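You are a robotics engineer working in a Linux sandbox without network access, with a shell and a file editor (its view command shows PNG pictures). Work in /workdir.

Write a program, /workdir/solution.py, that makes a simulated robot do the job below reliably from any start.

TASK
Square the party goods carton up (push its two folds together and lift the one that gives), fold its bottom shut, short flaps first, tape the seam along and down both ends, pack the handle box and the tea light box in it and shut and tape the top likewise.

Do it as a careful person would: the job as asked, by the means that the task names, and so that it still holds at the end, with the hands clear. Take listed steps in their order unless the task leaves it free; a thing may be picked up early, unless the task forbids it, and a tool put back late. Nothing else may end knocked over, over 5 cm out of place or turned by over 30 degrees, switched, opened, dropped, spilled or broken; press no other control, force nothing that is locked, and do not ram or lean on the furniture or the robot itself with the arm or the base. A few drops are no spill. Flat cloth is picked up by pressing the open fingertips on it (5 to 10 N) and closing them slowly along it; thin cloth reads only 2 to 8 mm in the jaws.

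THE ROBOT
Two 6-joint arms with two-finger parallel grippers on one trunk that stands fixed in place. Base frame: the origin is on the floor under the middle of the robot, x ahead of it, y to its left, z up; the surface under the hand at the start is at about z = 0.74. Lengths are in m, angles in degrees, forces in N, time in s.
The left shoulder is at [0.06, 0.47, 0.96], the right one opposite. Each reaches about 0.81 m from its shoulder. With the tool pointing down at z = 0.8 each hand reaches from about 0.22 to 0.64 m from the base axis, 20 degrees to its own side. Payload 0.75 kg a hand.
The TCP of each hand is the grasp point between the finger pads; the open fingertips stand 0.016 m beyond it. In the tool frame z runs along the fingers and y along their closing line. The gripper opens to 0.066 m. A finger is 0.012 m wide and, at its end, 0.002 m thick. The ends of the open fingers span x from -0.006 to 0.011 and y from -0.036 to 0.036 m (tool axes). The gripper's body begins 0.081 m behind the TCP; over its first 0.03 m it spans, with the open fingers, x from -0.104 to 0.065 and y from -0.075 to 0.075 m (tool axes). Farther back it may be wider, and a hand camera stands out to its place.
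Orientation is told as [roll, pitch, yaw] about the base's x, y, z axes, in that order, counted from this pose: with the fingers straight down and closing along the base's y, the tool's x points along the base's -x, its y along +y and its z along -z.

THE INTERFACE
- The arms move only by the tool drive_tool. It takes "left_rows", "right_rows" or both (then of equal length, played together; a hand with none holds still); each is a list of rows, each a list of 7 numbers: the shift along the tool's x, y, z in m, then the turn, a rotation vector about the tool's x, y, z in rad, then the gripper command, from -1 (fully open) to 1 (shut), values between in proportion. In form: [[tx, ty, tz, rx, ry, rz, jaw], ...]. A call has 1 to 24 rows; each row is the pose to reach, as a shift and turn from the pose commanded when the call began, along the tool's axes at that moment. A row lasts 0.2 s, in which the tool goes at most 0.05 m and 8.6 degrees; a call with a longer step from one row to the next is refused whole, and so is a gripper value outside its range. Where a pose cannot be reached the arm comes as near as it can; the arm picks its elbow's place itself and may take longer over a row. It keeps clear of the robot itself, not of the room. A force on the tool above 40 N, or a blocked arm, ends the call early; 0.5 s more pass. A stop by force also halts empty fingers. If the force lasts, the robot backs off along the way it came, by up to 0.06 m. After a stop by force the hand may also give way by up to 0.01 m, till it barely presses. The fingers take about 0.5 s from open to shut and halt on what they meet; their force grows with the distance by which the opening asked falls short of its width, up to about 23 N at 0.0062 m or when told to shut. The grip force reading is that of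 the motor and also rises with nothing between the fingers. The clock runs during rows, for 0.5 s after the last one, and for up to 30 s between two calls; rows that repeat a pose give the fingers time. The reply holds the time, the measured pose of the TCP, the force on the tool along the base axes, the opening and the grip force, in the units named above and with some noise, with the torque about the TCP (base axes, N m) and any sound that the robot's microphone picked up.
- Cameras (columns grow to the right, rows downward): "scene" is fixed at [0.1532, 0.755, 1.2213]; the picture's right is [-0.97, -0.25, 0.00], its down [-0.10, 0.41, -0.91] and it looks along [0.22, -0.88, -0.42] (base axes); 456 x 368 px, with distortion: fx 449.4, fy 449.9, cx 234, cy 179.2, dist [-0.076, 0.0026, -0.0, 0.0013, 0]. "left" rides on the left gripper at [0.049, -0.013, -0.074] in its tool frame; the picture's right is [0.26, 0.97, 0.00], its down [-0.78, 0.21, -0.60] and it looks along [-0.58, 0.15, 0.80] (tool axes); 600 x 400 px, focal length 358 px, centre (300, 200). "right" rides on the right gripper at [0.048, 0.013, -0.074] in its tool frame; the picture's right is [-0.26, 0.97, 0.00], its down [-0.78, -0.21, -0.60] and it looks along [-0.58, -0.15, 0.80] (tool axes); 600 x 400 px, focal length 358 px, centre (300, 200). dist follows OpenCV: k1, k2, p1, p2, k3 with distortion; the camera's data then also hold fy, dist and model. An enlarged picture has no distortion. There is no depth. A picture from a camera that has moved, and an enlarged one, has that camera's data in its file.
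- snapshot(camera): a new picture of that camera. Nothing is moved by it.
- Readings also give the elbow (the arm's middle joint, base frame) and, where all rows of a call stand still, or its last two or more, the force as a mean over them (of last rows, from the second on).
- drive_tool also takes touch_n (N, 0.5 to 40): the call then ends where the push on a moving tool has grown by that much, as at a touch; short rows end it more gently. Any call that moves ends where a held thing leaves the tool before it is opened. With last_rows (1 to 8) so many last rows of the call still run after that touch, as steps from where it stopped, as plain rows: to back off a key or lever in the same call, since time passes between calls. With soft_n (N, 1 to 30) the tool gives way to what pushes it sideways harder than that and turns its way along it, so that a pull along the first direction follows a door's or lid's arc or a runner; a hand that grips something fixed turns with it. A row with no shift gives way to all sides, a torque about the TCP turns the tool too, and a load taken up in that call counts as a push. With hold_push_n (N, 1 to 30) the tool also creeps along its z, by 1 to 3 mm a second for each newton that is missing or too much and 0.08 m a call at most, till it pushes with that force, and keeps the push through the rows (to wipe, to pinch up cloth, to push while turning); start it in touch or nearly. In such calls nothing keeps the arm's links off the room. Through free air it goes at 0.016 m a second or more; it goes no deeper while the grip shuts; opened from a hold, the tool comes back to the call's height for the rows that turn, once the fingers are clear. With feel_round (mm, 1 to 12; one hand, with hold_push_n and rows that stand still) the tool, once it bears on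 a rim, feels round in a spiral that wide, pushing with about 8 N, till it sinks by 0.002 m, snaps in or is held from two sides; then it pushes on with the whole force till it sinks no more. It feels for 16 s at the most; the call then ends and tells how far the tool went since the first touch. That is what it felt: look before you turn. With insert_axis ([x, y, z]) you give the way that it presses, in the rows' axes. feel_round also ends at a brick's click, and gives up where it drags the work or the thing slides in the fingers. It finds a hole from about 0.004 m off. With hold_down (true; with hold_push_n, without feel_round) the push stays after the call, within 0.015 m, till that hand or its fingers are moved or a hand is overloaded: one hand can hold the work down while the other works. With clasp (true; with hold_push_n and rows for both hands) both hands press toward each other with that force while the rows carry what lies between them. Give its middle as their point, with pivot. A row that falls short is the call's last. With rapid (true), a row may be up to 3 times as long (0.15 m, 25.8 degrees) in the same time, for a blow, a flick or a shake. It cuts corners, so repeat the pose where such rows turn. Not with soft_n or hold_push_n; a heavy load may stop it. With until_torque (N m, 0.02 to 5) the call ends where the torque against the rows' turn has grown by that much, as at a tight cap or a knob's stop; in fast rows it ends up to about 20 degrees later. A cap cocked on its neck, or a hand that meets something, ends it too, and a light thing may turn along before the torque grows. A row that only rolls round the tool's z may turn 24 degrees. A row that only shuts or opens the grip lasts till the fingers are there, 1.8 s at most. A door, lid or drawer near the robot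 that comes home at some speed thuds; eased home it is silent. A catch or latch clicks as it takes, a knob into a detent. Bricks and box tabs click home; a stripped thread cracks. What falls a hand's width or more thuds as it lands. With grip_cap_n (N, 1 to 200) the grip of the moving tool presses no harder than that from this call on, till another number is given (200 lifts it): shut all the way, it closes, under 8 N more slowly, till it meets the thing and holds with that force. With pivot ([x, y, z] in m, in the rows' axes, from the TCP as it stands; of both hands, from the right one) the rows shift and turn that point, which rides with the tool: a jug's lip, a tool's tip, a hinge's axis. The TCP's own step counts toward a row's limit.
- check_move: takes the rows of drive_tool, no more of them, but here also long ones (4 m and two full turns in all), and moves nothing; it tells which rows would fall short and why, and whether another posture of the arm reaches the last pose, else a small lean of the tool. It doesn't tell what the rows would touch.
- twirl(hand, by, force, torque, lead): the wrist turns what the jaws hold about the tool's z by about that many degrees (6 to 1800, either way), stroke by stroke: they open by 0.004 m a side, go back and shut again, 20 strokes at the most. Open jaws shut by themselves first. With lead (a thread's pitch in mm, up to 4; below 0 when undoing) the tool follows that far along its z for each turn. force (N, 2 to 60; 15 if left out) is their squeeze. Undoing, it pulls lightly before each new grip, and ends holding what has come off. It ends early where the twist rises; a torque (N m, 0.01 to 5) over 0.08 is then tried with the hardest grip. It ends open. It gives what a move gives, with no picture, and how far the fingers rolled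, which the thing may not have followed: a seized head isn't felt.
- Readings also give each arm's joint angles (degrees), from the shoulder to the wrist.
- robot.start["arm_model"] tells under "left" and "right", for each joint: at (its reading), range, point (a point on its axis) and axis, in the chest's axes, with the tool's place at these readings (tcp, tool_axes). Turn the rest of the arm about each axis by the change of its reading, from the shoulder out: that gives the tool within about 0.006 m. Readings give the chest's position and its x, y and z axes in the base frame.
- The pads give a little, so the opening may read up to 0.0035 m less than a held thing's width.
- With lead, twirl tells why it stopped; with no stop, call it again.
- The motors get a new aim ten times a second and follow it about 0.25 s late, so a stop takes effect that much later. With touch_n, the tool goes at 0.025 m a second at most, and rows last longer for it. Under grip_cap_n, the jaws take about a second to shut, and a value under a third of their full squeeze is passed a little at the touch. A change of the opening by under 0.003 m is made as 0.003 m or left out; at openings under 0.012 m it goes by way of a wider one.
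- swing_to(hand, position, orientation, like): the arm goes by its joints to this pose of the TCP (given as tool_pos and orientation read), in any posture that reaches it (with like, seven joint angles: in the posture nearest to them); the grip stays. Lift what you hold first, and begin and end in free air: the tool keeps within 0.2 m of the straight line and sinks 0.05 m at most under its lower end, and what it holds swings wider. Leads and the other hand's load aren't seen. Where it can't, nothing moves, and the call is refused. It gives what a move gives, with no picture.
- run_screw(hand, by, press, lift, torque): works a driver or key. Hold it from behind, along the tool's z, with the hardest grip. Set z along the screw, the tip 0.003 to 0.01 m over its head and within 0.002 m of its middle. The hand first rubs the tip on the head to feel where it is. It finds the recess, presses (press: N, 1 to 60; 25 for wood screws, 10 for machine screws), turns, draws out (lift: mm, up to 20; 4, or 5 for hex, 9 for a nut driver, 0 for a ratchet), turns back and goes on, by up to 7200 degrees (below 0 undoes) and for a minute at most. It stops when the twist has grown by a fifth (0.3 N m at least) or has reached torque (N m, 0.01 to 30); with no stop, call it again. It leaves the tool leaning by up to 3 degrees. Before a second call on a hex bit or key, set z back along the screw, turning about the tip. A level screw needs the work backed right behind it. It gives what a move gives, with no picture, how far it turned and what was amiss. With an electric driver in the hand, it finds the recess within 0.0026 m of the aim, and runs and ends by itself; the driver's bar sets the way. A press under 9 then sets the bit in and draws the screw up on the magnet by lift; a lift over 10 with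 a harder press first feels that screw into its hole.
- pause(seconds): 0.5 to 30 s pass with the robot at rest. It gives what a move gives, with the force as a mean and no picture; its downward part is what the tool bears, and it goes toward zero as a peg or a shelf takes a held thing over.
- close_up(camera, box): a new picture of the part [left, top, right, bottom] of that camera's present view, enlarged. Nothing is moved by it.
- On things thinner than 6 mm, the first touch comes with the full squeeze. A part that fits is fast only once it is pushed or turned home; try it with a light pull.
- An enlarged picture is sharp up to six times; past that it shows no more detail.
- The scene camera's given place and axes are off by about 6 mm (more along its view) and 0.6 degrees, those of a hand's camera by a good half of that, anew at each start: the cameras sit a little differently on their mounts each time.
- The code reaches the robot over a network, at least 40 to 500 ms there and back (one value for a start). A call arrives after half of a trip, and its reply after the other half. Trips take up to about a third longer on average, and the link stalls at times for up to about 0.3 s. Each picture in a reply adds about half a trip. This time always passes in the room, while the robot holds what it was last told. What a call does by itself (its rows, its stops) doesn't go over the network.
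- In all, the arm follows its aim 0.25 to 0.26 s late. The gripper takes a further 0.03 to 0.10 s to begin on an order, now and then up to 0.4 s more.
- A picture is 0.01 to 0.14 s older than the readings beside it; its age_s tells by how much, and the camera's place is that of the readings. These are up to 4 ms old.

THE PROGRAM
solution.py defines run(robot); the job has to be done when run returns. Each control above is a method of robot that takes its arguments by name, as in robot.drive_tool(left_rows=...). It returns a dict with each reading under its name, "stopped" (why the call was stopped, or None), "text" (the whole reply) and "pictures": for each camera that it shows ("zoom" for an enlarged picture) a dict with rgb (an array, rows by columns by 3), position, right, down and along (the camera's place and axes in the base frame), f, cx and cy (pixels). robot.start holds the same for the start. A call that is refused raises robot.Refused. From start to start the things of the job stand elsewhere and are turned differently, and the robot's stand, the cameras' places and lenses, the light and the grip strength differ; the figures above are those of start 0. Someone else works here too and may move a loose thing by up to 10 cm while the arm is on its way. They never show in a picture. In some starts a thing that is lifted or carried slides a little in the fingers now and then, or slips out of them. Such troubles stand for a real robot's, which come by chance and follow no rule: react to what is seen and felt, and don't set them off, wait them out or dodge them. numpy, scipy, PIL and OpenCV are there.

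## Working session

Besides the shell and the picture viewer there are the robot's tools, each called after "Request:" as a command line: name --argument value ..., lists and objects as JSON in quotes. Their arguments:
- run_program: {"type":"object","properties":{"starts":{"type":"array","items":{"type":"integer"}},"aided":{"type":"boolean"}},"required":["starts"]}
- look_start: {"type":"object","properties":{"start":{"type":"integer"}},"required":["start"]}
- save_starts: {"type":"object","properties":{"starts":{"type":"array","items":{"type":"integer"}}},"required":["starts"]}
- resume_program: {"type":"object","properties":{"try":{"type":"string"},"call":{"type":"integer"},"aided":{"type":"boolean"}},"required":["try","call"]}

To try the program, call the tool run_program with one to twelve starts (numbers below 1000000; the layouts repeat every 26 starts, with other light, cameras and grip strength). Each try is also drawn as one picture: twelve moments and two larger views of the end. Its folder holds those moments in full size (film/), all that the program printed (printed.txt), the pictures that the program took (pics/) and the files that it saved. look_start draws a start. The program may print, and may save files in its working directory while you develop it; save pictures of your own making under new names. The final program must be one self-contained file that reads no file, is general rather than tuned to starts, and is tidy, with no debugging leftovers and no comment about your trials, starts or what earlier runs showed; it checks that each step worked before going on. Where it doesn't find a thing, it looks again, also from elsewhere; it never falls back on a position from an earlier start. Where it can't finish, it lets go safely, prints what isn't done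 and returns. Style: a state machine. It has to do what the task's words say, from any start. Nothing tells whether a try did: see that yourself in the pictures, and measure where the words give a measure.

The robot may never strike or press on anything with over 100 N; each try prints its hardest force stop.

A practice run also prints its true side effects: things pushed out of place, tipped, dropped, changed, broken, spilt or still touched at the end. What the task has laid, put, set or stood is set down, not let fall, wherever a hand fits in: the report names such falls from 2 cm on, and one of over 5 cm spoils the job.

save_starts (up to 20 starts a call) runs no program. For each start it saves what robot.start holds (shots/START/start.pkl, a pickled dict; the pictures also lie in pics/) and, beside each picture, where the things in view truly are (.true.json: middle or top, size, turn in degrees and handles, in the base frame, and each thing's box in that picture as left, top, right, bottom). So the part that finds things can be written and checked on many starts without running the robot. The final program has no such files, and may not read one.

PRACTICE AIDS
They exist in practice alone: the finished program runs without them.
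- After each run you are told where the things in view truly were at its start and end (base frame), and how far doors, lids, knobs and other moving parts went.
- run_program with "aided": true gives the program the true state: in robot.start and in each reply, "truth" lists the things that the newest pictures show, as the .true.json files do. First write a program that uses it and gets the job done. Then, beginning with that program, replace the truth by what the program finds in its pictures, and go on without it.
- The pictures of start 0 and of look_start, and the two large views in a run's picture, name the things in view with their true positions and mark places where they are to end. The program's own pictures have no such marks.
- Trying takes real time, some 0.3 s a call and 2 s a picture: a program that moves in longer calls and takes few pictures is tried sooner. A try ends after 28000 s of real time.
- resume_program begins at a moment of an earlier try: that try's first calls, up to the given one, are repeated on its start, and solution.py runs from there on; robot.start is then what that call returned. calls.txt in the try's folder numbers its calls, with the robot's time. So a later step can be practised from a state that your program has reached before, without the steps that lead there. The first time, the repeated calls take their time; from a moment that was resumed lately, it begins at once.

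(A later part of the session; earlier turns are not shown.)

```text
truly, parts that move: party goods carton front bottom flap turns from 90 (shut) to 0 (open) degrees: 0 at the start, -2.6 to 90.5 on the way, 90 at the end; party goods carton back bottom flap turns from 90 (shut) to 0 (open) degrees: 0 at the start, -2.6 to 90.4 on the way, 90 at the end; party goods carton left bottom flap turns from 90 (shut) to 0 (open) degrees: 0 at the start, 0 to 162.7 on the way, 89.8 at the end; party goods carton back wall turns from 90 (shut) to 0 (open) degrees: 178 at the start, 46.7 to 178 on the way, 92.3 at the end; party goods carton left wall turns from 90 (shut) to 0 (open) degrees: 2 at the start, 2 to 133.3 on the way, 87.7 at the end; party goods carton front top flap turns from 90 (shut) to 0 (open) degrees: 0 at the start, -2.7 to 90.3 on the way, 90.2 at the end; party goods carton left top flap turns from 90 (shut) to 0 (open) degrees: 0 at the start, 0 to 149 on the way, 90.1 at the end; party goods carton back top flap turns from 90 (shut) to 0 (open) degrees: 0 at the start, -1 to 90.3 on the way, 90.3 at the end
tape_far_end: the tape has not stuck on the seam
rips {'far': 4, 'top': 0}
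rips {'far': 9, 'top': 12, 'near': 3}
pack: stopped in row 7 (left hand): the held thing left the tool
pack handle box -0.004901681318937645 [-0.4 -0.5  2.7]
pack tea light box 0.018271351648142087 [-4.8  8.8 20.7]
pack tea light box 0.006171351648141976 [-7.4 10.6  7.6]
rips {'far': 5, 'top': 14, 'near': 3}
END top None []

start 158: the program ran to its end; ended at 1215 s after 657 calls; force stops 0; side effects: none; picture: runs/151_start158/film.png
truly, at the start (base frame, m): party goods carton middle [0.436, -0.219, 0.742], turned -75.0 degrees; handle box middle [0.358, 0.029, 0.759], turned -85.0 degrees; party goods carton inside top [0.383, -0.233, 0.828], turned -75.0 degrees; tea light box middle [0.5, 0.042, 0.758], turned -49.0 degrees; party goods carton back bottom flap middle [0.379, -0.41, 0.752], turned to 0.0 degrees (shut 90.0, open 0.0); party goods carton back wall middle [0.479, -0.384, 0.752], turned to 178.0 degrees (shut 90.0, open 0.0); party goods carton front bottom flap middle [0.335, -0.246, 0.742], turned to 0.0 degrees (shut 90.0, open 0.0); party goods carton left bottom flap middle [0.33, -0.211, 0.749], turned to 0.0 degrees (shut 90.0, open 0.0); party goods carton left wall middle [0.427, -0.185, 0.749], turned to 2.0 degrees (shut 90.0, open 0.0); party goods carton back top flap middle [0.579, -0.357, 0.752], turned to 0.0 degrees (shut 90.0, open 0.0); party goods carton front top flap middle [0.536, -0.193, 0.742], turned to 0.0 degrees (shut 90.0, open 0.0); party goods carton left top flap middle [0.523, -0.16, 0.749], turned to 0.0 degrees (shut 90.0, open 0.0); blue tape gun middle [0.578, -0.618, 0.769], turned 28.0 degrees
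truly, at the end (base frame, m): party goods carton middle [0.371, -0.192, 0.802], turned 165.0 degrees; party goods carton back top flap middle [0.402, -0.065, 0.863], turned to 90.4 degrees (shut 90.0, open 0.0); party goods carton back wall middle [0.413, -0.023, 0.802], turned to 91.4 degrees (shut 90.0, open 0.0); party goods carton left top flap middle [0.468, -0.129, 0.858], turned to 91.3 degrees (shut 90.0, open 0.0); party goods carton right top flap middle [0.316, -0.086, 0.856], turned to 93.5 degrees (shut 90.0, open 0.0); party goods carton front top flap middle [0.383, -0.15, 0.863], turned to 90.3 degrees (shut 90.0, open 0.0); party goods carton left wall middle [0.51, -0.139, 0.802], turned to 88.6 degrees (shut 90.0, open 0.0); party goods carton right wall middle [0.275, -0.076, 0.802], turned to 88.6 degrees (shut 90.0, open 0.0)
truly, parts that move: party goods carton back bottom flap turns from 90 (shut) to 0 (open) degrees: 0 at the start, -6.2 to 90.5 on the way, 90 at the end; party goods carton back wall turns from 90 (shut) to 0 (open) degrees: 178 at the start, 52.8 to 178 on the way, 91.4 at the end; party goods carton front bottom flap turns from 90 (shut) to 0 (open) degrees: 0 at the start, -9.1 to 90.8 on the way, 90 at the end; party goods carton left bottom flap turns from 90 (shut) to 0 (open) degrees: 0 at the start, 0 to 167 on the way, 89.8 at the end; party goods carton left wall turns from 90 (shut) to 0 (open) degrees: 2 at the start, 2 to 127.2 on the way, 88.6 at the end; party goods carton back top flap turns from 90 (shut) to 0 (open) degrees: 0 at the start, -3.8 to 90.4 on the way, 90.4 at the end; party goods carton front top flap turns from 90 (shut) to 0 (open) degrees: 0 at the start, -6.1 to 90.6 on the way, 90.3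 at the end; party goods carton left top flap turns from 90 (shut) to 0 (open) degrees: 0 at the start, -2.5 to 148.8 on the way, 91.3 at the end
rips {'far': 4, 'top': 10, 'near': 3}
pack handle box 0.0010983186810623602 [-4.3 11.8 10.2]
pack tea light box 0.0005713516481419267 [-12.1  16.8   9.3]
rips {'far': 4, 'top': 12, 'near': 3}
END top None []

start 159: the program ran to its end; ended at 1109 s after 664 calls; force stops 0; side effects: none; picture: runs/151_start159/film.png
truly, at the start (base frame, m): party goods carton middle [0.53, -0.24, 0.742], turned -103.0 degrees; handle box middle [0.357, 0.129, 0.759], turned 51.0 degrees; party goods carton inside top [0.477, -0.227, 0.828], turned -103.0 degrees; tea light box middle [0.533, 0.037, 0.758], turned -1.0 degrees; party goods carton back bottom flap middle [0.39, -0.381, 0.752], turned to 0.0 degrees (shut 90.0, open 0.0); party goods carton right bottom flap middle [0.385, -0.416, 0.745], turned to -0.0 degrees (shut 90.0, open 0.0); party goods carton back wall middle [0.491, -0.405, 0.752], turned to 178.0 degrees (shut 90.0, open 0.0); party goods carton front bottom flap middle [0.429, -0.216, 0.742], turned to 0.0 degrees (shut 90.0, open 0.0); party goods carton left bottom flap middle [0.441, -0.183, 0.749], turned to 0.0 degrees (shut 90.0, open 0.0); party goods carton back top flap middle [0.592, -0.429, 0.752], turned to 0.0 degrees (shut 90.0, open 0.0); party goods carton left wall middle [0.538, -0.206, 0.749], turned to 2.0 degrees (shut 90.0, open 0.0); party goods carton front top flap middle [0.631, -0.264, 0.742], turned to 0.0 degrees (shut 90.0, open 0.0); party goods carton left top flap middle [0.635, -0.229, 0.749], turned to 0.0 degrees (shut 90.0, open 0.0); blue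 tape gun middle [0.546, -0.678, 0.769], turned 31.0 degrees; carton leaflet middle [0.807, -0.29, 0.873], turned -92.0 degrees
truly, at the end (base frame, m): party goods carton middle [0.372, -0.195, 0.802], turned 164.0 degrees; party goods carton back top flap middle [0.401, -0.068, 0.863], turned to 90.0 degrees (shut 90.0, open 0.0); party goods carton back wall middle [0.412, -0.026, 0.802], turned to 92.3 degrees (shut 90.0, open 0.0); party goods carton left top flap middle [0.468, -0.133, 0.859], turned to 89.9 degrees (shut 90.0, open 0.0); party goods carton right top flap middle [0.317, -0.088, 0.857], turned to 92.2 degrees (shut 90.0, open 0.0); party goods carton front top flap middle [0.384, -0.154, 0.863], turned to 90.2 degrees (shut 90.0, open 0.0); party goods carton left wall middle [0.51, -0.143, 0.802], turned to 87.7 degrees (shut 90.0, open 0.0); party goods carton right wall middle [0.275, -0.078, 0.802], turned to 87.7 degrees (shut 90.0, open 0.0)
truly, parts that move: party goods carton back bottom flap turns from 90 (shut) to 0 (open) degrees: 0 at the start, -4.3 to 90.5 on the way, 89.9 at the end; party goods carton right bottom flap turns from 90 (shut) to 0 (open) degrees: -0 at the start, -1.2 to 164.3 on the way, 89.7 at the end; party goods carton back wall turns from 90 (shut) to 0 (open) degrees: 178 at the start, 51.1 to 178 on the way, 92.3 at the end; party goods carton front bottom flap turns from 90 (shut) to 0 (open) degrees: 0 at the start, -5.3 to 90.5 on the way, 90 at the end; party goods carton left bottom flap turns from 90 (shut) to 0 (open) degrees: 0 at the start, -0.1 to 167.1 on the way, 89.7 at the end; party goods carton back top flap turns from 90 (shut) to 0 (open) degrees: 0 at the start, -3.3 to 90.3 on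 the way, 90 at the end; party goods carton left wall turns from 90 (shut) to 0 (open) degrees: 2 at the start, 2 to 128.9 on the way, 87.7 at the end; party goods carton front top flap turns from 90 (shut) to 0 (open) degrees: 0 at the start, -4.5 to 90.3 on the way, 90.2 at the end
rips {'far': 5, 'top': 11, 'near': 3}
pack handle box -0.00020168131893760766 [ 2.9 -5.7  5.7]
pack tea light box 0.008371351648141956 [ 4.2 -6.7 12. ]
rips {'far': 4, 'top': 10, 'near': 3}
END top None []

start 163: the program ran to its end; ended at 1192 s after 664 calls; force stops 0; side effects: none; picture: runs/151_start163/film.png
truly, at the start (base frame, m): party goods carton middle [0.387, -0.025, 0.742], turned -90.0 degrees; handle box middle [0.359, 0.245, 0.759], turned -70.0 degrees; party goods carton inside top [0.332, -0.025, 0.828], turned -90.0 degrees; tea light box middle [0.573, 0.256, 0.758], turned 177.0 degrees; party goods carton left wall middle [0.387, 0.01, 0.749], turned to 2.0 degrees (shut 90.0, open 0.0); party goods carton left bottom flap middle [0.287, 0.011, 0.749], turned to 0.0 degrees (shut 90.0, open 0.0); party goods carton front bottom flap middle [0.283, -0.025, 0.742], turned to 0.0 degrees (shut 90.0, open 0.0); party goods carton back wall middle [0.386, -0.195, 0.752], turned to 178.0 degrees (shut 90.0, open 0.0); party goods carton left top flap middle [0.487, 0.009, 0.749], turned to 0.0 degrees (shut 90.0, open 0.0); party goods carton back bottom flap middle [0.282, -0.194, 0.752], turned to 0.0 degrees (shut 90.0, open 0.0); party goods carton front top flap middle [0.491, -0.026, 0.742], turned to 0.0 degrees (shut 90.0, open 0.0); party goods carton back top flap middle [0.49, -0.196, 0.752], turned to 0.0 degrees (shut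 90.0, open 0.0); carton leaflet middle [0.753, -0.084, 0.873], turned -92.0 degrees
truly, at the end (base frame, m): party goods carton middle [0.372, -0.201, 0.802], turned 168.0 degrees; party goods carton back top flap middle [0.394, -0.072, 0.863], turned to 90.2 degrees (shut 90.0, open 0.0); party goods carton back wall middle [0.403, -0.03, 0.802], turned to 91.9 degrees (shut 90.0, open 0.0); party goods carton left top flap middle [0.465, -0.133, 0.859], turned to 90.0 degrees (shut 90.0, open 0.0); party goods carton right top flap middle [0.311, -0.098, 0.858], turned to 90.9 degrees (shut 90.0, open 0.0); party goods carton front top flap middle [0.381, -0.159, 0.863], turned to 90.0 degrees (shut 90.0, open 0.0); party goods carton left wall middle [0.507, -0.141, 0.802], turned to 88.1 degrees (shut 90.0, open 0.0); party goods carton right wall middle [0.269, -0.09, 0.802], turned to 88.1 degrees (shut 90.0, open 0.0); carton leaflet middle [0.753, -0.084, 0.873], turned -92.0 degrees; blue tape gun middle [0.443, -0.546, 0.769], turned -4.0 degrees
truly, parts that move: party goods carton left wall turns from 90 (shut) to 0 (open) degrees: 2 at the start, 2 to 131.3 on the way, 88.1 at the end; party goods carton left bottom flap turns from 90 (shut) to 0 (open) degrees: 0 at the start, -2.4 to 160.7 on the way, 89.8 at the end; party goods carton front bottom flap turns from 90 (shut) to 0 (open) degrees: 0 at the start, -4.8 to 90.3 on the way, 90 at the end; party goods carton back wall turns from 90 (shut) to 0 (open) degrees: 178 at the start, 48.7 to 178 on the way, 91.9 at the end; party goods carton left top flap turns from 90 (shut) to 0 (open) degrees: 0 at the start, -0.4 to 149.3 on the way, 90 at the end; party goods carton back bottom flap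 turns from 90 (shut) to 0 (open) degrees: 0 at the start, -5.5 to 90.4 on the way, 90 at the end; party goods carton front top flap turns from 90 (shut) to 0 (open) degrees: 0 at the start, -3.1 to 90.3 on the way, 90 at the end; party goods carton back top flap turns from 90 (shut) to 0 (open) degrees: 0 at the start, -10.2 to 90.3 on the way, 90.2 at the end
fold_long_flaps: the carton has slid away under the hands
rips {'far': 4, 'top': 11, 'near': 3}
pack handle box -0.0023016813189375984 [-2.9  2.   5.8]
pack tea light box 0.004171351648141974 [-4.8  6.8  7.7]
rips {'far': 3, 'top': 14, 'near': 4}
END top None []
```

```bash
cd /workdir && wc -l src/*.py && cat /tmp/tl.py && python3 /tmp/tl.py 151_start150 | tail -40
```

```text
   377 src/a_base.py
   593 src/b_eyes.py
   390 src/c_hands.py
   201 src/d_boxes.py
   381 src/e_gun.py
   428 src/f_job.py
   181 src/z_dev.py
    14 src/zz_exp.py
  2565 total
import sys,re,glob
d=glob.glob('/workdir/runs/'+sys.argv[1]+'*')[0]
a,b=(int(x) for x in sys.argv[2:4]) if len(sys.argv)>2 else (0,99999)
rows=[]
looks={}
band=''
for l in open(d+'/log.txt'):
    if l.strip().startswith('band'): band=l.split()[1]
    m=re.match(r'\s+\[(\d+)\] (roller\w*) (.*?) sup(.*)',l)
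    if m:
        if m[2]=='roller': rows.append((int(m[1]),'  LINE '+m[3][m[3].find(' at'):]+m[4]))
        else: looks[int(m[1])]=' | '+m[2][7]+m[3].replace(' true ',' t')+(' b'+band if m[2][7]=='a' else '')
    m=re.match(r'== \[(\d+)\] (.*)',l)
    if m: rows.append((int(m[1])+.5,'== '+m[2]))
for l in open(d+'/tape.txt'):
    n=int(l[1:l.index(']')]); t=re.sub(r'est \((-?\d+) (-?\d+)\) ',r'y\2',l.strip()).replace('side ','s').replace('read ','r').replace('  ',' ')
    rows.append((n,t+looks.pop(n+1,'')))
rows+=[(n,'  '+t) for n,t in looks.items()]
for n,t in sorted(rows):
    if a<=n<=b: print(t)Traceback (most recent call last):
  File "/tmp/tl.py", line 15, in <module>
    for l in open(d+'/tape.txt'):
             ~~~~^^^^^^^^^^^^^^^
FileNotFoundError: [Errno 2] No such file or directory: '/workdir/runs/151_start150/tape.txt'
```

```bash
cd /workdir && cat src/c_hands.py
```

```text
# ---------------------------------------------------------------------------- handling the carton

BLANK_MIDDLE = sum(FOLDS.values()) / 2
ROLLING_AXIS = TABLE + 0.235
CLASPS, PRESS = (17, 15, 13), 16
OVERBEND = 135
TWIST = 40

# A way to roll: the left hand's wall, the heights of the walls' middle before and after, the clasp's
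# offset from it (ahead, up), the angle, and the hands' twist and droop at the outset.
Way = namedtuple("Way", "wall heights offset angle twist droop")
STAND_UP = Way(0, (TABLE + HALF_WIDTH, RIM_INVERTED - WALL / 2), (-0.03, 0.015), 90, 45, 0)
TURN_OVER = Way(-90, (RIM_INVERTED - WALL / 2, RIM_UPRIGHT - WALL / 2), (0, -0.024), -180, 195, 4)
CARRY_LEVEL = {end: Way(-90, (rim - WALL / 2,) * 2, (0, 0), 0, 15, 0) for end, rim in RIM.items()}

# A pair of flaps: the left hand's wall, its hinge's distance from the middle and height over the rim, how
# far toward the robot the hands pinch and tilt, their outward lean at the outset and the end, and the bend.
Flaps = namedtuple("Flaps", "wall hinge lift nearer tilt leans bend")
SHORT_FLAPS = Flaps(0, HALF_LENGTH - BOARD / 2, 0, -0.01, 15, (0, 24), 72)
LONG_FLAPS = Flaps(-90, HALF_WIDTH - BOARD / 2, BOARD, 0.03, 25, (6, 33), 60)


def flap_point(carton, outward, hinge, rim, angle, radius, sideways=0.0):
    """A point just off a flap's outer face; outward is its wall's bearing in the carton's frame."""
    wall = Place(carton.x, carton.y, carton.yaw + outward)
    return wall.point(hinge - radius * sind(angle) + 0.003 * cosd(angle), sideways,
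                      rim + radius * cosd(angle) + 0.003 * sind(angle))


def leant_in(point, azimuth, tilt, roll):
    """The open left hand with its tips at point, tilted further than asked where its reach needs that."""
    poses = [tip_at(point, leaning(azimuth, tilt + more, roll), OPEN) for more in range(20)]
    return next((pose for pose in poses if stretch("left", pose) < 0.593), poses[-1])


class CartonWork:
    """The moves that the two hands make on the carton."""

    def __init__(self, arms):
        self.arms = arms
        self.pressing = None

    def drag(self, start, goal, grips):
        """Slides the flat blank under the fingertips; grips says how far along it each hand presses."""
        arms, steps = self.arms, math.ceil(max(start.distance(goal) / 0.02, abs(goal.yaw - start.yaw) / 4, 1))
        places = [start.toward(goal, share) for share in np.linspace(0, 1, steps + 1)]
        paths = {hand: self.pressing_path(hand, places, along) for hand, along in grips.items()}
        if not all(paths.values()):
            return False
        push = dict.fromkeys(paths, 0.0)

        def press(index):
            arms.move(**{hand: pushing(hand, path[index], -push[hand] * UP) for hand, path in paths.items()},
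                      step=0.015)
            for hand in paths:
                push[hand] += np.clip(0.4 * (PRESS - arms.force(hand)[2]), -5, 5)

        arms.swing(**{hand: shifted(path[0], 0.12 * UP) for hand, path in paths.items()})
        arms.move(**{hand: shifted(path[0], 0.015 * UP) for hand, path in paths.items()})
        for _ in range(8):
            press(0)
            if all(arms.force(hand)[2] > 0.7 * PRESS for hand in paths):
                break
        for index in range(1, steps + 1):
            press(index)
        arms.move(**{hand: shifted(path[-1], 0.03 * UP) for hand, path in paths.items()}, step=0.015)
        arms.move(**{hand: shifted(path[-1], 0.12 * UP) for hand, path in paths.items()})
        return True

    @staticmethod
    def pressing_path(hand, places, along):
        """The most upright hand that reaches a spot of the blank at all of its places, if any does."""
        across = float(np.clip(min(place.point(along)[0] for place in places) - 0.35, -0.09, 0.04))
        points = [place.point(along, across, TABLE + 0.012) for place in places]
        lean = azimuth_of(SHOULDER[hand] - np.mean(points, axis=0))
        for tilt in (5, 15, 23, 30):
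            path = [tip_at(point, leaning(lean, tilt), SHUT) for point in points]
            if within_reach(hand, shifted(path[0], 0.12 * UP), *path, shifted(path[-1], 0.12 * UP)):
                return path
        return None

    def raise_fold(self, blank, opening):
        """Pushes the two folds together and lifts the right one, till the carton lies open on its side.

        That fold gives only when its upper layer is pushed. So the right hand, leaning outward,
        stands on its outer finger, and the opening sets the height of the inner one.
        """
        arms = self.arms
        along = heading(blank.yaw)
        jaws = {"left": SHUT, "right": jaw_for(opening)}
        axes = {hand: leaning(blank.yaw + 90 - 90 * SIDE[hand], 29, -90 * SIDE[hand]) for hand in HANDS}
        inner = {"left": TIP, "right": TIP + vec(0, opening / 2, 0)}
        standing = {"left": TABLE, "right": TABLE + opening * sind(29)}

        def finger(hand, point, inward=0.0, down=0.0):
            force = -inward * SIDE[hand] * along - down * UP
            return pushing(hand, Pose(point - axes[hand] @ inner[hand], axes[hand], jaws[hand]), force)

        def beside(hand, rise, down=0.0):
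            return finger(hand, blank.point(FOLDS[hand] + SIDE[hand] * 0.018, 0, standing[hand] + rise), 0, down)

        def where(hand):
            pose = arms.pose(hand)
            return pose.p + pose.R @ inner[hand]

        arms.swing(**{hand: beside(hand, 0.13) for hand in HANDS})
        arms.both(lambda hand: beside(hand, 0.02))
        hovering = HANDS
        for rise in np.arange(0.008, -0.012, -0.003):
            if hovering:
                arms.move(**{hand: beside(hand, rise, 8) for hand in hovering}, step=0.006)
            hovering = [hand for hand in hovering if arms.force(hand)[2] < 9]
        floor, stop = where("left")[2], where("right")
        arms.move(right=finger("right", stop, 0, 12))

        def anchor():
            return blank.point(blank.local(where("left"))[0], 0, floor)

        half, down, track = (FOLDS["left"] - FOLDS["right"]) / 2, 6.5, [anchor()]
        while len(track) < 16:
            arms.move(left=finger("left", anchor(), 15, down), step=0.008)
            track.append(anchor())
            apart = self.spare(half) > 0.028
            if len(track) > 2 and np.linalg.norm(track[-1] - track[-3]) < 0.003 and not apart:
                break
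            sticking = apart and np.linalg.norm(track[-1] - track[-2]) < 0.003
            riding = where("left")[2] - floor - 0.002
            down = np.clip(down + 800 * riding - 1.5 * sticking, min(3, down - 3 * sticking), 10)
        self.check_clasp(half)
        jaws["right"] = jaw_for(opening + 0.004)
        corner = where("left")
        arms.move(left=finger("left", corner, 15, 9), right=finger("right", stop, 20, 10), step=0.006, hold=2)
        arms.move(right=finger("right", where("right") + 0.025 * UP, 21), step=0.005, hold=2)
        corner, length = where("left"), np.linalg.norm(where("left") - where("right"))

        def lifting(angle, force, down=0.0):
            point = corner - (length - 0.17 + 0.17 * cosd(angle)) * along + (0.006 + 0.17 * sind(angle)) * UP
            inward, _, up = force * unit(corner - point) @ rot_z(blank.yaw)
            return finger("right", point, inward, down - up)

        arms.move(left=finger("left", corner, 11, 8), right=[lifting(20, 18), lifting(30, 14), lifting(38, 11)],
                  step=0.01)
        print("gave", length - np.linalg.norm(where("left") - where("right")))  # DEV
        gave = np.linalg.norm(where("left") - where("right")) < length - 0.008
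        if gave:
            arms.move(left=finger("left", corner, 9, 8), right=lifting(50, 7), step=0.01)
            axes["left"] = leaning(blank.yaw, 45, -90)
            arms.move(left=finger("left", corner, 5, 6), step=0.01)
            arms.move(right=[lifting(angle, 5) for angle in range(55, 106, 5)], step=0.015)
            arms.move(left=finger("left", corner, 1, 2), right=lifting(105, 0, 5), step=0.01)
        else:
            arms.move(right=[lifting(25, 10), lifting(10, 10), lifting(2, 8)], step=0.01)
        arms.move(left=[finger("left", corner + out * along + up * UP)
                        for out, up in ((0.006, 0.005), (0.028, 0.03), (0.14, 0.25))], step=0.02)
        if gave:
            arms.move(right=[lifting(angle, 0) for angle in range(111, OVERBEND + 1, 4)], step=0.012, hold=2)
            arms.move(right=[lifting(angle, 0) for angle in range(OVERBEND, 110, -4)], step=0.012)
        arms.move(right=[finger("right", where("right") - distance * axes["right"][:, 2])
                         for distance in (0.01, 0.05, 0.15)], step=0.012)

    def roll(self, start, goal, way):
        """Clasps two opposite walls and turns the carton about the line between the hands.

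        The hands stay nearly square to the walls, since a fingertip that leans slides off. The open left
        hand meets its wall first and gives the turn; the shut right hand bears on one point opposite.
        """
        arms = self.arms
        half = HALF_WIDTH if way.wall % 180 else HALF_LENGTH
        start_z, goal_z = way.heights
        jaws = {"left": OPEN, "right": SHUT}

        def palm(hand, place, z, angle, outside):
            frame = rot_z(place.yaw + way.wall - 90)
            offset = vec(way.offset[0], SIDE[hand] * (half + outside), way.offset[1])
            axes = rot_x(SIDE[hand] * way.droop) @ rot_y(way.twist + angle) @ leaning(SIDE[hand] * 90, 90)
            return tip_at(place.point(z=z) + frame @ rot_y(angle) @ offset, frame @ axes, jaws[hand])

        def clasp(hand, place, z, angle):
            force = -SIDE[hand] * squeeze * heading(place.yaw + way.wall)
            return pushing(hand, palm(hand, place, z, angle, 0), force)

        def height(angle):
            return (rot_y(angle) @ vec(way.offset[0], 0, way.offset[1]))[2]

        def tips():
            return np.mean([arms.tip(hand)[2] for hand in HANDS])

        def in_reach(place):
            return all(posture(hand, palm(hand, place, start_z + rise, 0, outside)) is not None
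                       for hand in HANDS for rise, outside in ((0.2, 0.08), (0, 0.05), (0, -0.02)))

        # Where the hands cannot meet the walls squarely, their clasp turns the carton to them.
        turns = [start._replace(yaw=start.yaw + off) for off in sorted(range(-36, 37, 3), key=abs)]
        start = next(filter(in_reach, turns), start)
        arms.swing(**{hand: palm(hand, start, start_z + 0.2, 0, 0.08) for hand in HANDS})
        arms.both(lambda hand: palm(hand, start, start_z + 0.004, 0, 0.05))
        arms.both(lambda hand: palm(hand, start, start_z + 0.004, 0, 0.01 - 0.02 * SIDE[hand]), step=0.012)
        for squeeze in CLASPS:
            with contextlib.suppress(Trouble):
                arms.both(lambda hand: clasp(hand, start, start_z + 0.004, 0), step=0.01, hold=2)
                break
        else:
            raise Trouble("the hands are stopped short of their clasp")
        self.check_clasp(half)
        sag = tips() - start_z - height(0)
        arms.both(lambda hand: [clasp(hand, start.toward(goal, share), start_z + 0.025, 0)
                                for share in np.linspace(0, 1, 6)], step=0.02, turn=5.1, hold=0)
        arms.both(lambda hand: [clasp(hand, goal, ROLLING_AXIS - height(angle), angle)
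                                for angle in np.linspace(0, way.angle, abs(way.angle) // 10 + 1) if way.angle]
                  + [clasp(hand, goal, goal_z + 0.02, way.angle)], step=0.02, turn=5.1)
        self.check_clasp(half)
        drop = tips() - (goal_z + height(way.angle) + sag) + 0.004
        arms.both(lambda hand: shifted(arms.command[hand], -drop * UP), step=0.008)
        arms.both(lambda hand: palm(hand, goal, goal_z + 0.005, way.angle, 0.03), step=0.01)
        arms.both(lambda hand: palm(hand, goal, goal_z + 0.2, way.angle, 0.09))

    def spare(self, half):
        """By how much the hands' tips are farther apart than twice half."""
        return np.linalg.norm(self.arms.tip("left") - self.arms.tip("right")) - 2 * half

    def check_clasp(self, half):
        print("span", round(self.spare(half), 4))  # DEV
        if not -0.028 < self.spare(half) < 0.045:
            raise Trouble("the carton is not between the hands")

    def steer(self, start, goal, rim):
        """Slides and turns the carton, holding it by the long flap that stands nearer to the right hand."""
        arms = self.arms

        def hand(place, rise, jaw):
            point = place.point(0, HALF_WIDTH - BOARD / 2, rim + FLAP - 0.03 + rise)
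            return tip_at(point, leaning(place.yaw + 180, 12), jaw)

        arms.swing(right=hand(start, 0.07, OPEN))
        trim = arms.settle(right=hand(start, 0.07, OPEN))["right"]
        arms.move(right=shifted(hand(start, 0, OPEN), trim), step=0.015)
        arms.grip("right", SHUT, hold=4, grip_cap_n=200)
        self.check_pinch("right")
        steps = math.ceil(max(abs(goal.yaw - start.yaw) / 5, 1))
        arms.move(right=[shifted(hand(start.toward(goal, share), 0.004, SHUT), trim)
                         for share in np.linspace(0, 1, steps + 1)], step=0.015)
        arms.settle(axes=(1, 1, 0), tolerance=0.003, right=hand(goal, 0, SHUT))
        arms.grip("right", OPEN)
        arms.move(right=shifted(arms.command["right"], 0.08 * UP), step=0.025)

    def break_creases(self, flaps, carton, goal, rim, fresh):
        """Pinches two opposite flaps, which draws the limp carton square, takes it to goal and bends the flaps in.

        A fresh crease resists and then gives at once, so each flap stays caged between its hand's fingers.
        A flap that has given before leans in and is not pinched, only pushed.
        """
        arms = self.arms

        def cage(hand, place, angle, rise=0.0, jaw=None):
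            wall = Place(place.x, place.y, place.yaw + flaps.wall + 90 - 90 * SIDE[hand])
            lean = np.interp(angle, (0, flaps.bend), flaps.leans)
            opening = 0.027 * sind(angle + lean) + 0.004 if angle else 0
            point = wall.point(flaps.hinge - 0.058 * sind(angle) - opening / 2 * cosd(lean), flaps.nearer * SIDE[hand],
                               rim + flaps.lift + 0.058 * cosd(angle) + opening / 2 * sind(lean) + rise)
            axes = rot_z(wall.yaw) @ rot_y(lean + 150 * rise) @ leaning(90 * SIDE[hand], flaps.tilt)
            return tip_at(point, axes, jaw_for(opening) if jaw is None else jaw)

        over = {hand: cage(hand, carton, 0, 0.06, OPEN) for hand in HANDS}
        arms.swing(**over)
        trims = arms.settle(**over)
        arms.both(lambda hand: shifted(cage(hand, carton, 0, 0, OPEN), trims[hand]), step=0.02)
        arms.both(lambda hand: shifted(cage(hand, carton, 0), trims[hand]), hold=4, grip_cap_n=200)
        for hand in HANDS * fresh:
            self.check_pinch(hand)
        arms.both(lambda hand: [shifted(cage(hand, carton.toward(goal, share), 0, 0.002), trims[hand])
                                for share in np.linspace(0, 1, 5)], step=0.012, turn=4)
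        for angle in np.linspace(0, flaps.bend, 10)[1:]:
            arms.both(lambda hand: shifted(cage(hand, goal, angle), trims[hand]), step=0.005, hold=0)
        held_back = max(np.linalg.norm((arms.pose(hand).p - arms.command[hand].p)[:2]) for hand in HANDS)
        print("flap held back", round(held_back, 3))  # DEV
        arms.both(lambda hand: shifted(cage(hand, goal, 40, 0.06, jaw_for(0.04)), trims[hand]), step=0.02)
        return held_back < 0.028

    def check_pinch(self, hand):
        print("flap", self.arms.width(hand))  # DEV
        if not 0.0005 < self.arms.width(hand) < 0.008:
            raise Trouble("the flap is not between the fingers")

    def crease_short_flaps(self, carton, rim):
        """Presses both short flaps in against their walls, so that they stay below the rim when let go.

        The hands are twisted, which lets their bodies sink in between the long flaps. Where the
        carton is out of square, the flaps' corners catch on the rim, and a sway frees them.
        """
        arms = self.arms

        def finger(hand, angle, radius, tilt, sway=0.0):
            outward = 90 - 90 * SIDE[hand]
            point = flap_point(carton, outward, 0.12, rim, angle, radius, sway)
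            return tip_at(point, leaning(carton.yaw + outward, tilt, 180 + TWIST * SIDE[hand]), SHUT)

        def pressing(hand, tilt):
            while stretch(hand, finger(hand, 152 - tilt, 0.05, tilt)) > 0.59:
                tilt += 2
            return pushing(hand, finger(hand, 152 - tilt, 0.05, tilt), 9 * SIDE[hand] * heading(carton.yaw) - 3 * UP)

        arms.swing(**{hand: shifted(finger(hand, 5, 0.06, 25), 0.09 * UP) for hand in HANDS})
        arms.both(lambda hand: finger(hand, 5, 0.065, 25))
        arms.both(lambda hand: [finger(hand, 58, 0.055, 25), finger(hand, 80, 0.048, 22)], step=0.015, hold=0)
        for sway in (0, -0.008, -0.016, 0.008, 0.016, -0.012, -0.024, 0):
            arms.both(lambda hand: pushing(hand, finger(hand, 108, 0.045, 18, sway), -8 * UP), step=0.008, hold=2)
            if max(arms.tip(hand)[2] for hand in HANDS) < rim - 0.006:
                break
        else:
            raise Trouble("the short flaps do not pass the rim")
        arms.both(lambda hand: [finger(hand, 125, 0.045, 10), finger(hand, 140, 0.045, 8)], step=0.015, hold=0)
        for lean in (0, 13, -13, 0):
            arms.both(lambda hand: pressing(hand, lean * SIDE[hand] if lean else 5), step=0.012, turn=4, hold=3)
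        arms.both(lambda hand: [finger(hand, angle, 0.045, 6) for angle in (135, 110, 85)]
                  + [shifted(finger(hand, 85, 0.04, 5), 0.04 * UP), shifted(finger(hand, 85, 0.03, 25), 0.12 * UP)],
                  step=0.02)

    def shut_long_flaps(self, carton, rim, order):
        """Folds both long flaps down and leaves the left hand astride the seam, holding them.

        The hand with the softer flap has to go first, since its press keeps the carton from sliding.
        """
        arms = self.arms

        def fingers(hand, angle, radius=0.058, tilt=45, rise=0.0):
            outward, sideways = -90 * SIDE[hand], 0.03 * (hand == "right")
            point = flap_point(carton, outward, 0.085, rim + BOARD, angle, radius, sideways) + rise * UP
            return tip_at(point, leaning(carton.yaw + outward, tilt), OPEN)

        arms.swing(**{hand: fingers(hand, -10, 0.07, 55, 0.05) for hand in HANDS})
        arms.both(lambda hand: fingers(hand, -5, 0.066, 55))
        arms.both(lambda hand: fingers(hand, 30, 0.064, 50), step=0.012, hold=0)
        for hand in order:
            path = [fingers(hand, 50, 0.062)] + [fingers(hand, angle) for angle in (62, 74, 85)]
            arms.move(**{hand: path + [pushing(hand, fingers(hand, 90), -14 * UP)]}, step=0.012)
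        arms.move(left=[fingers("left", angle) for angle in (75, 55, 35)] + [fingers("left", 20, tilt=52, rise=0.04)],
                  step=0.02)
        self.hold_seam(carton, rim + BOARD)
        arms.move(right=[fingers("right", 90, rise=0.02), fingers("right", 30, 0.08, rise=0.02),
                         fingers("right", -45, 0.09, rise=0.06)], step=0.02)

    def hold_seam(self, carton, top):
        """Brings the left hand down astride the near end of the seam, taking the left flap along."""
        arms = self.arms

        def astride(across, height):
            return leant_in(carton.point(0.078, across, top + height), carton.yaw - 22, 30, 0)

        arms.swing(left=astride(-0.05, 0.10))
        arms.move(left=astride(-0.04, 0.06))
        trim = arms.settle(axes=(1, 1, 0), left=astride(-0.04, 0.06))["left"]
        arms.move(left=[shifted(astride(*stage), trim) for stage in ((-0.02, 0.04), (-0.008, 0.025), (0, 0.008))],
                  step=0.012)
        self.bear_down(shifted(astride(0, 0), trim))

    def bear_down(self, pose):
        """Presses the left hand on the carton's top, whose height is felt since the readings may be off."""
        for rise in (0.014, 0.007, 0):
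            self.pressing = pushing("left", shifted(pose, rise * UP), -18 * UP)
            self.press()
            if self.arms.force("left")[2] > 20:
                break

    def press(self):
        self.arms.move(left=self.pressing, step=0.01)

    def lift_left(self):
        """Takes the left hand off the carton's top and to the side."""
        lifted = drawn_in("left", shifted(self.arms.pose("left", OPEN), 0.025 * UP))
        self.arms.move(left=[lifted, shifted(lifted, vec(0.02, 0.2, 0.04))], step=0.025)

    def watch_from_left(self, carton, top):
        """Turns the left hand's camera on the carton's top from the side, clear of the gun's way."""
        sight, camera = unit(vec(-0.34, 0.12, 0.93)), vec(0.049, -0.013, -0.074)
        axes = leaning(86, 60, 180)
        self.arms.swing(left=Pose(carton.point(-0.015, 0, top) - axes @ (0.37 * sight + camera), axes, OPEN))

    def steady(self, carton, top):
        """Presses on the left flap from the side, clear of the seam, so that the carton does not slide."""
        arms = self.arms

        def fingers(across, height):
            return leant_in(carton.point(0, across, top + height), carton.yaw - 90, 30, 180)

        arms.swing(left=fingers(-0.2, 0.06))
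        arms.move(left=fingers(-0.06, 0.026), step=0.025)
        trim = arms.settle(axes=(1, 1, 0), tolerance=0.003, left=fingers(-0.06, 0.026))["left"]
        self.bear_down(shifted(fingers(-0.066, 0), trim))
```

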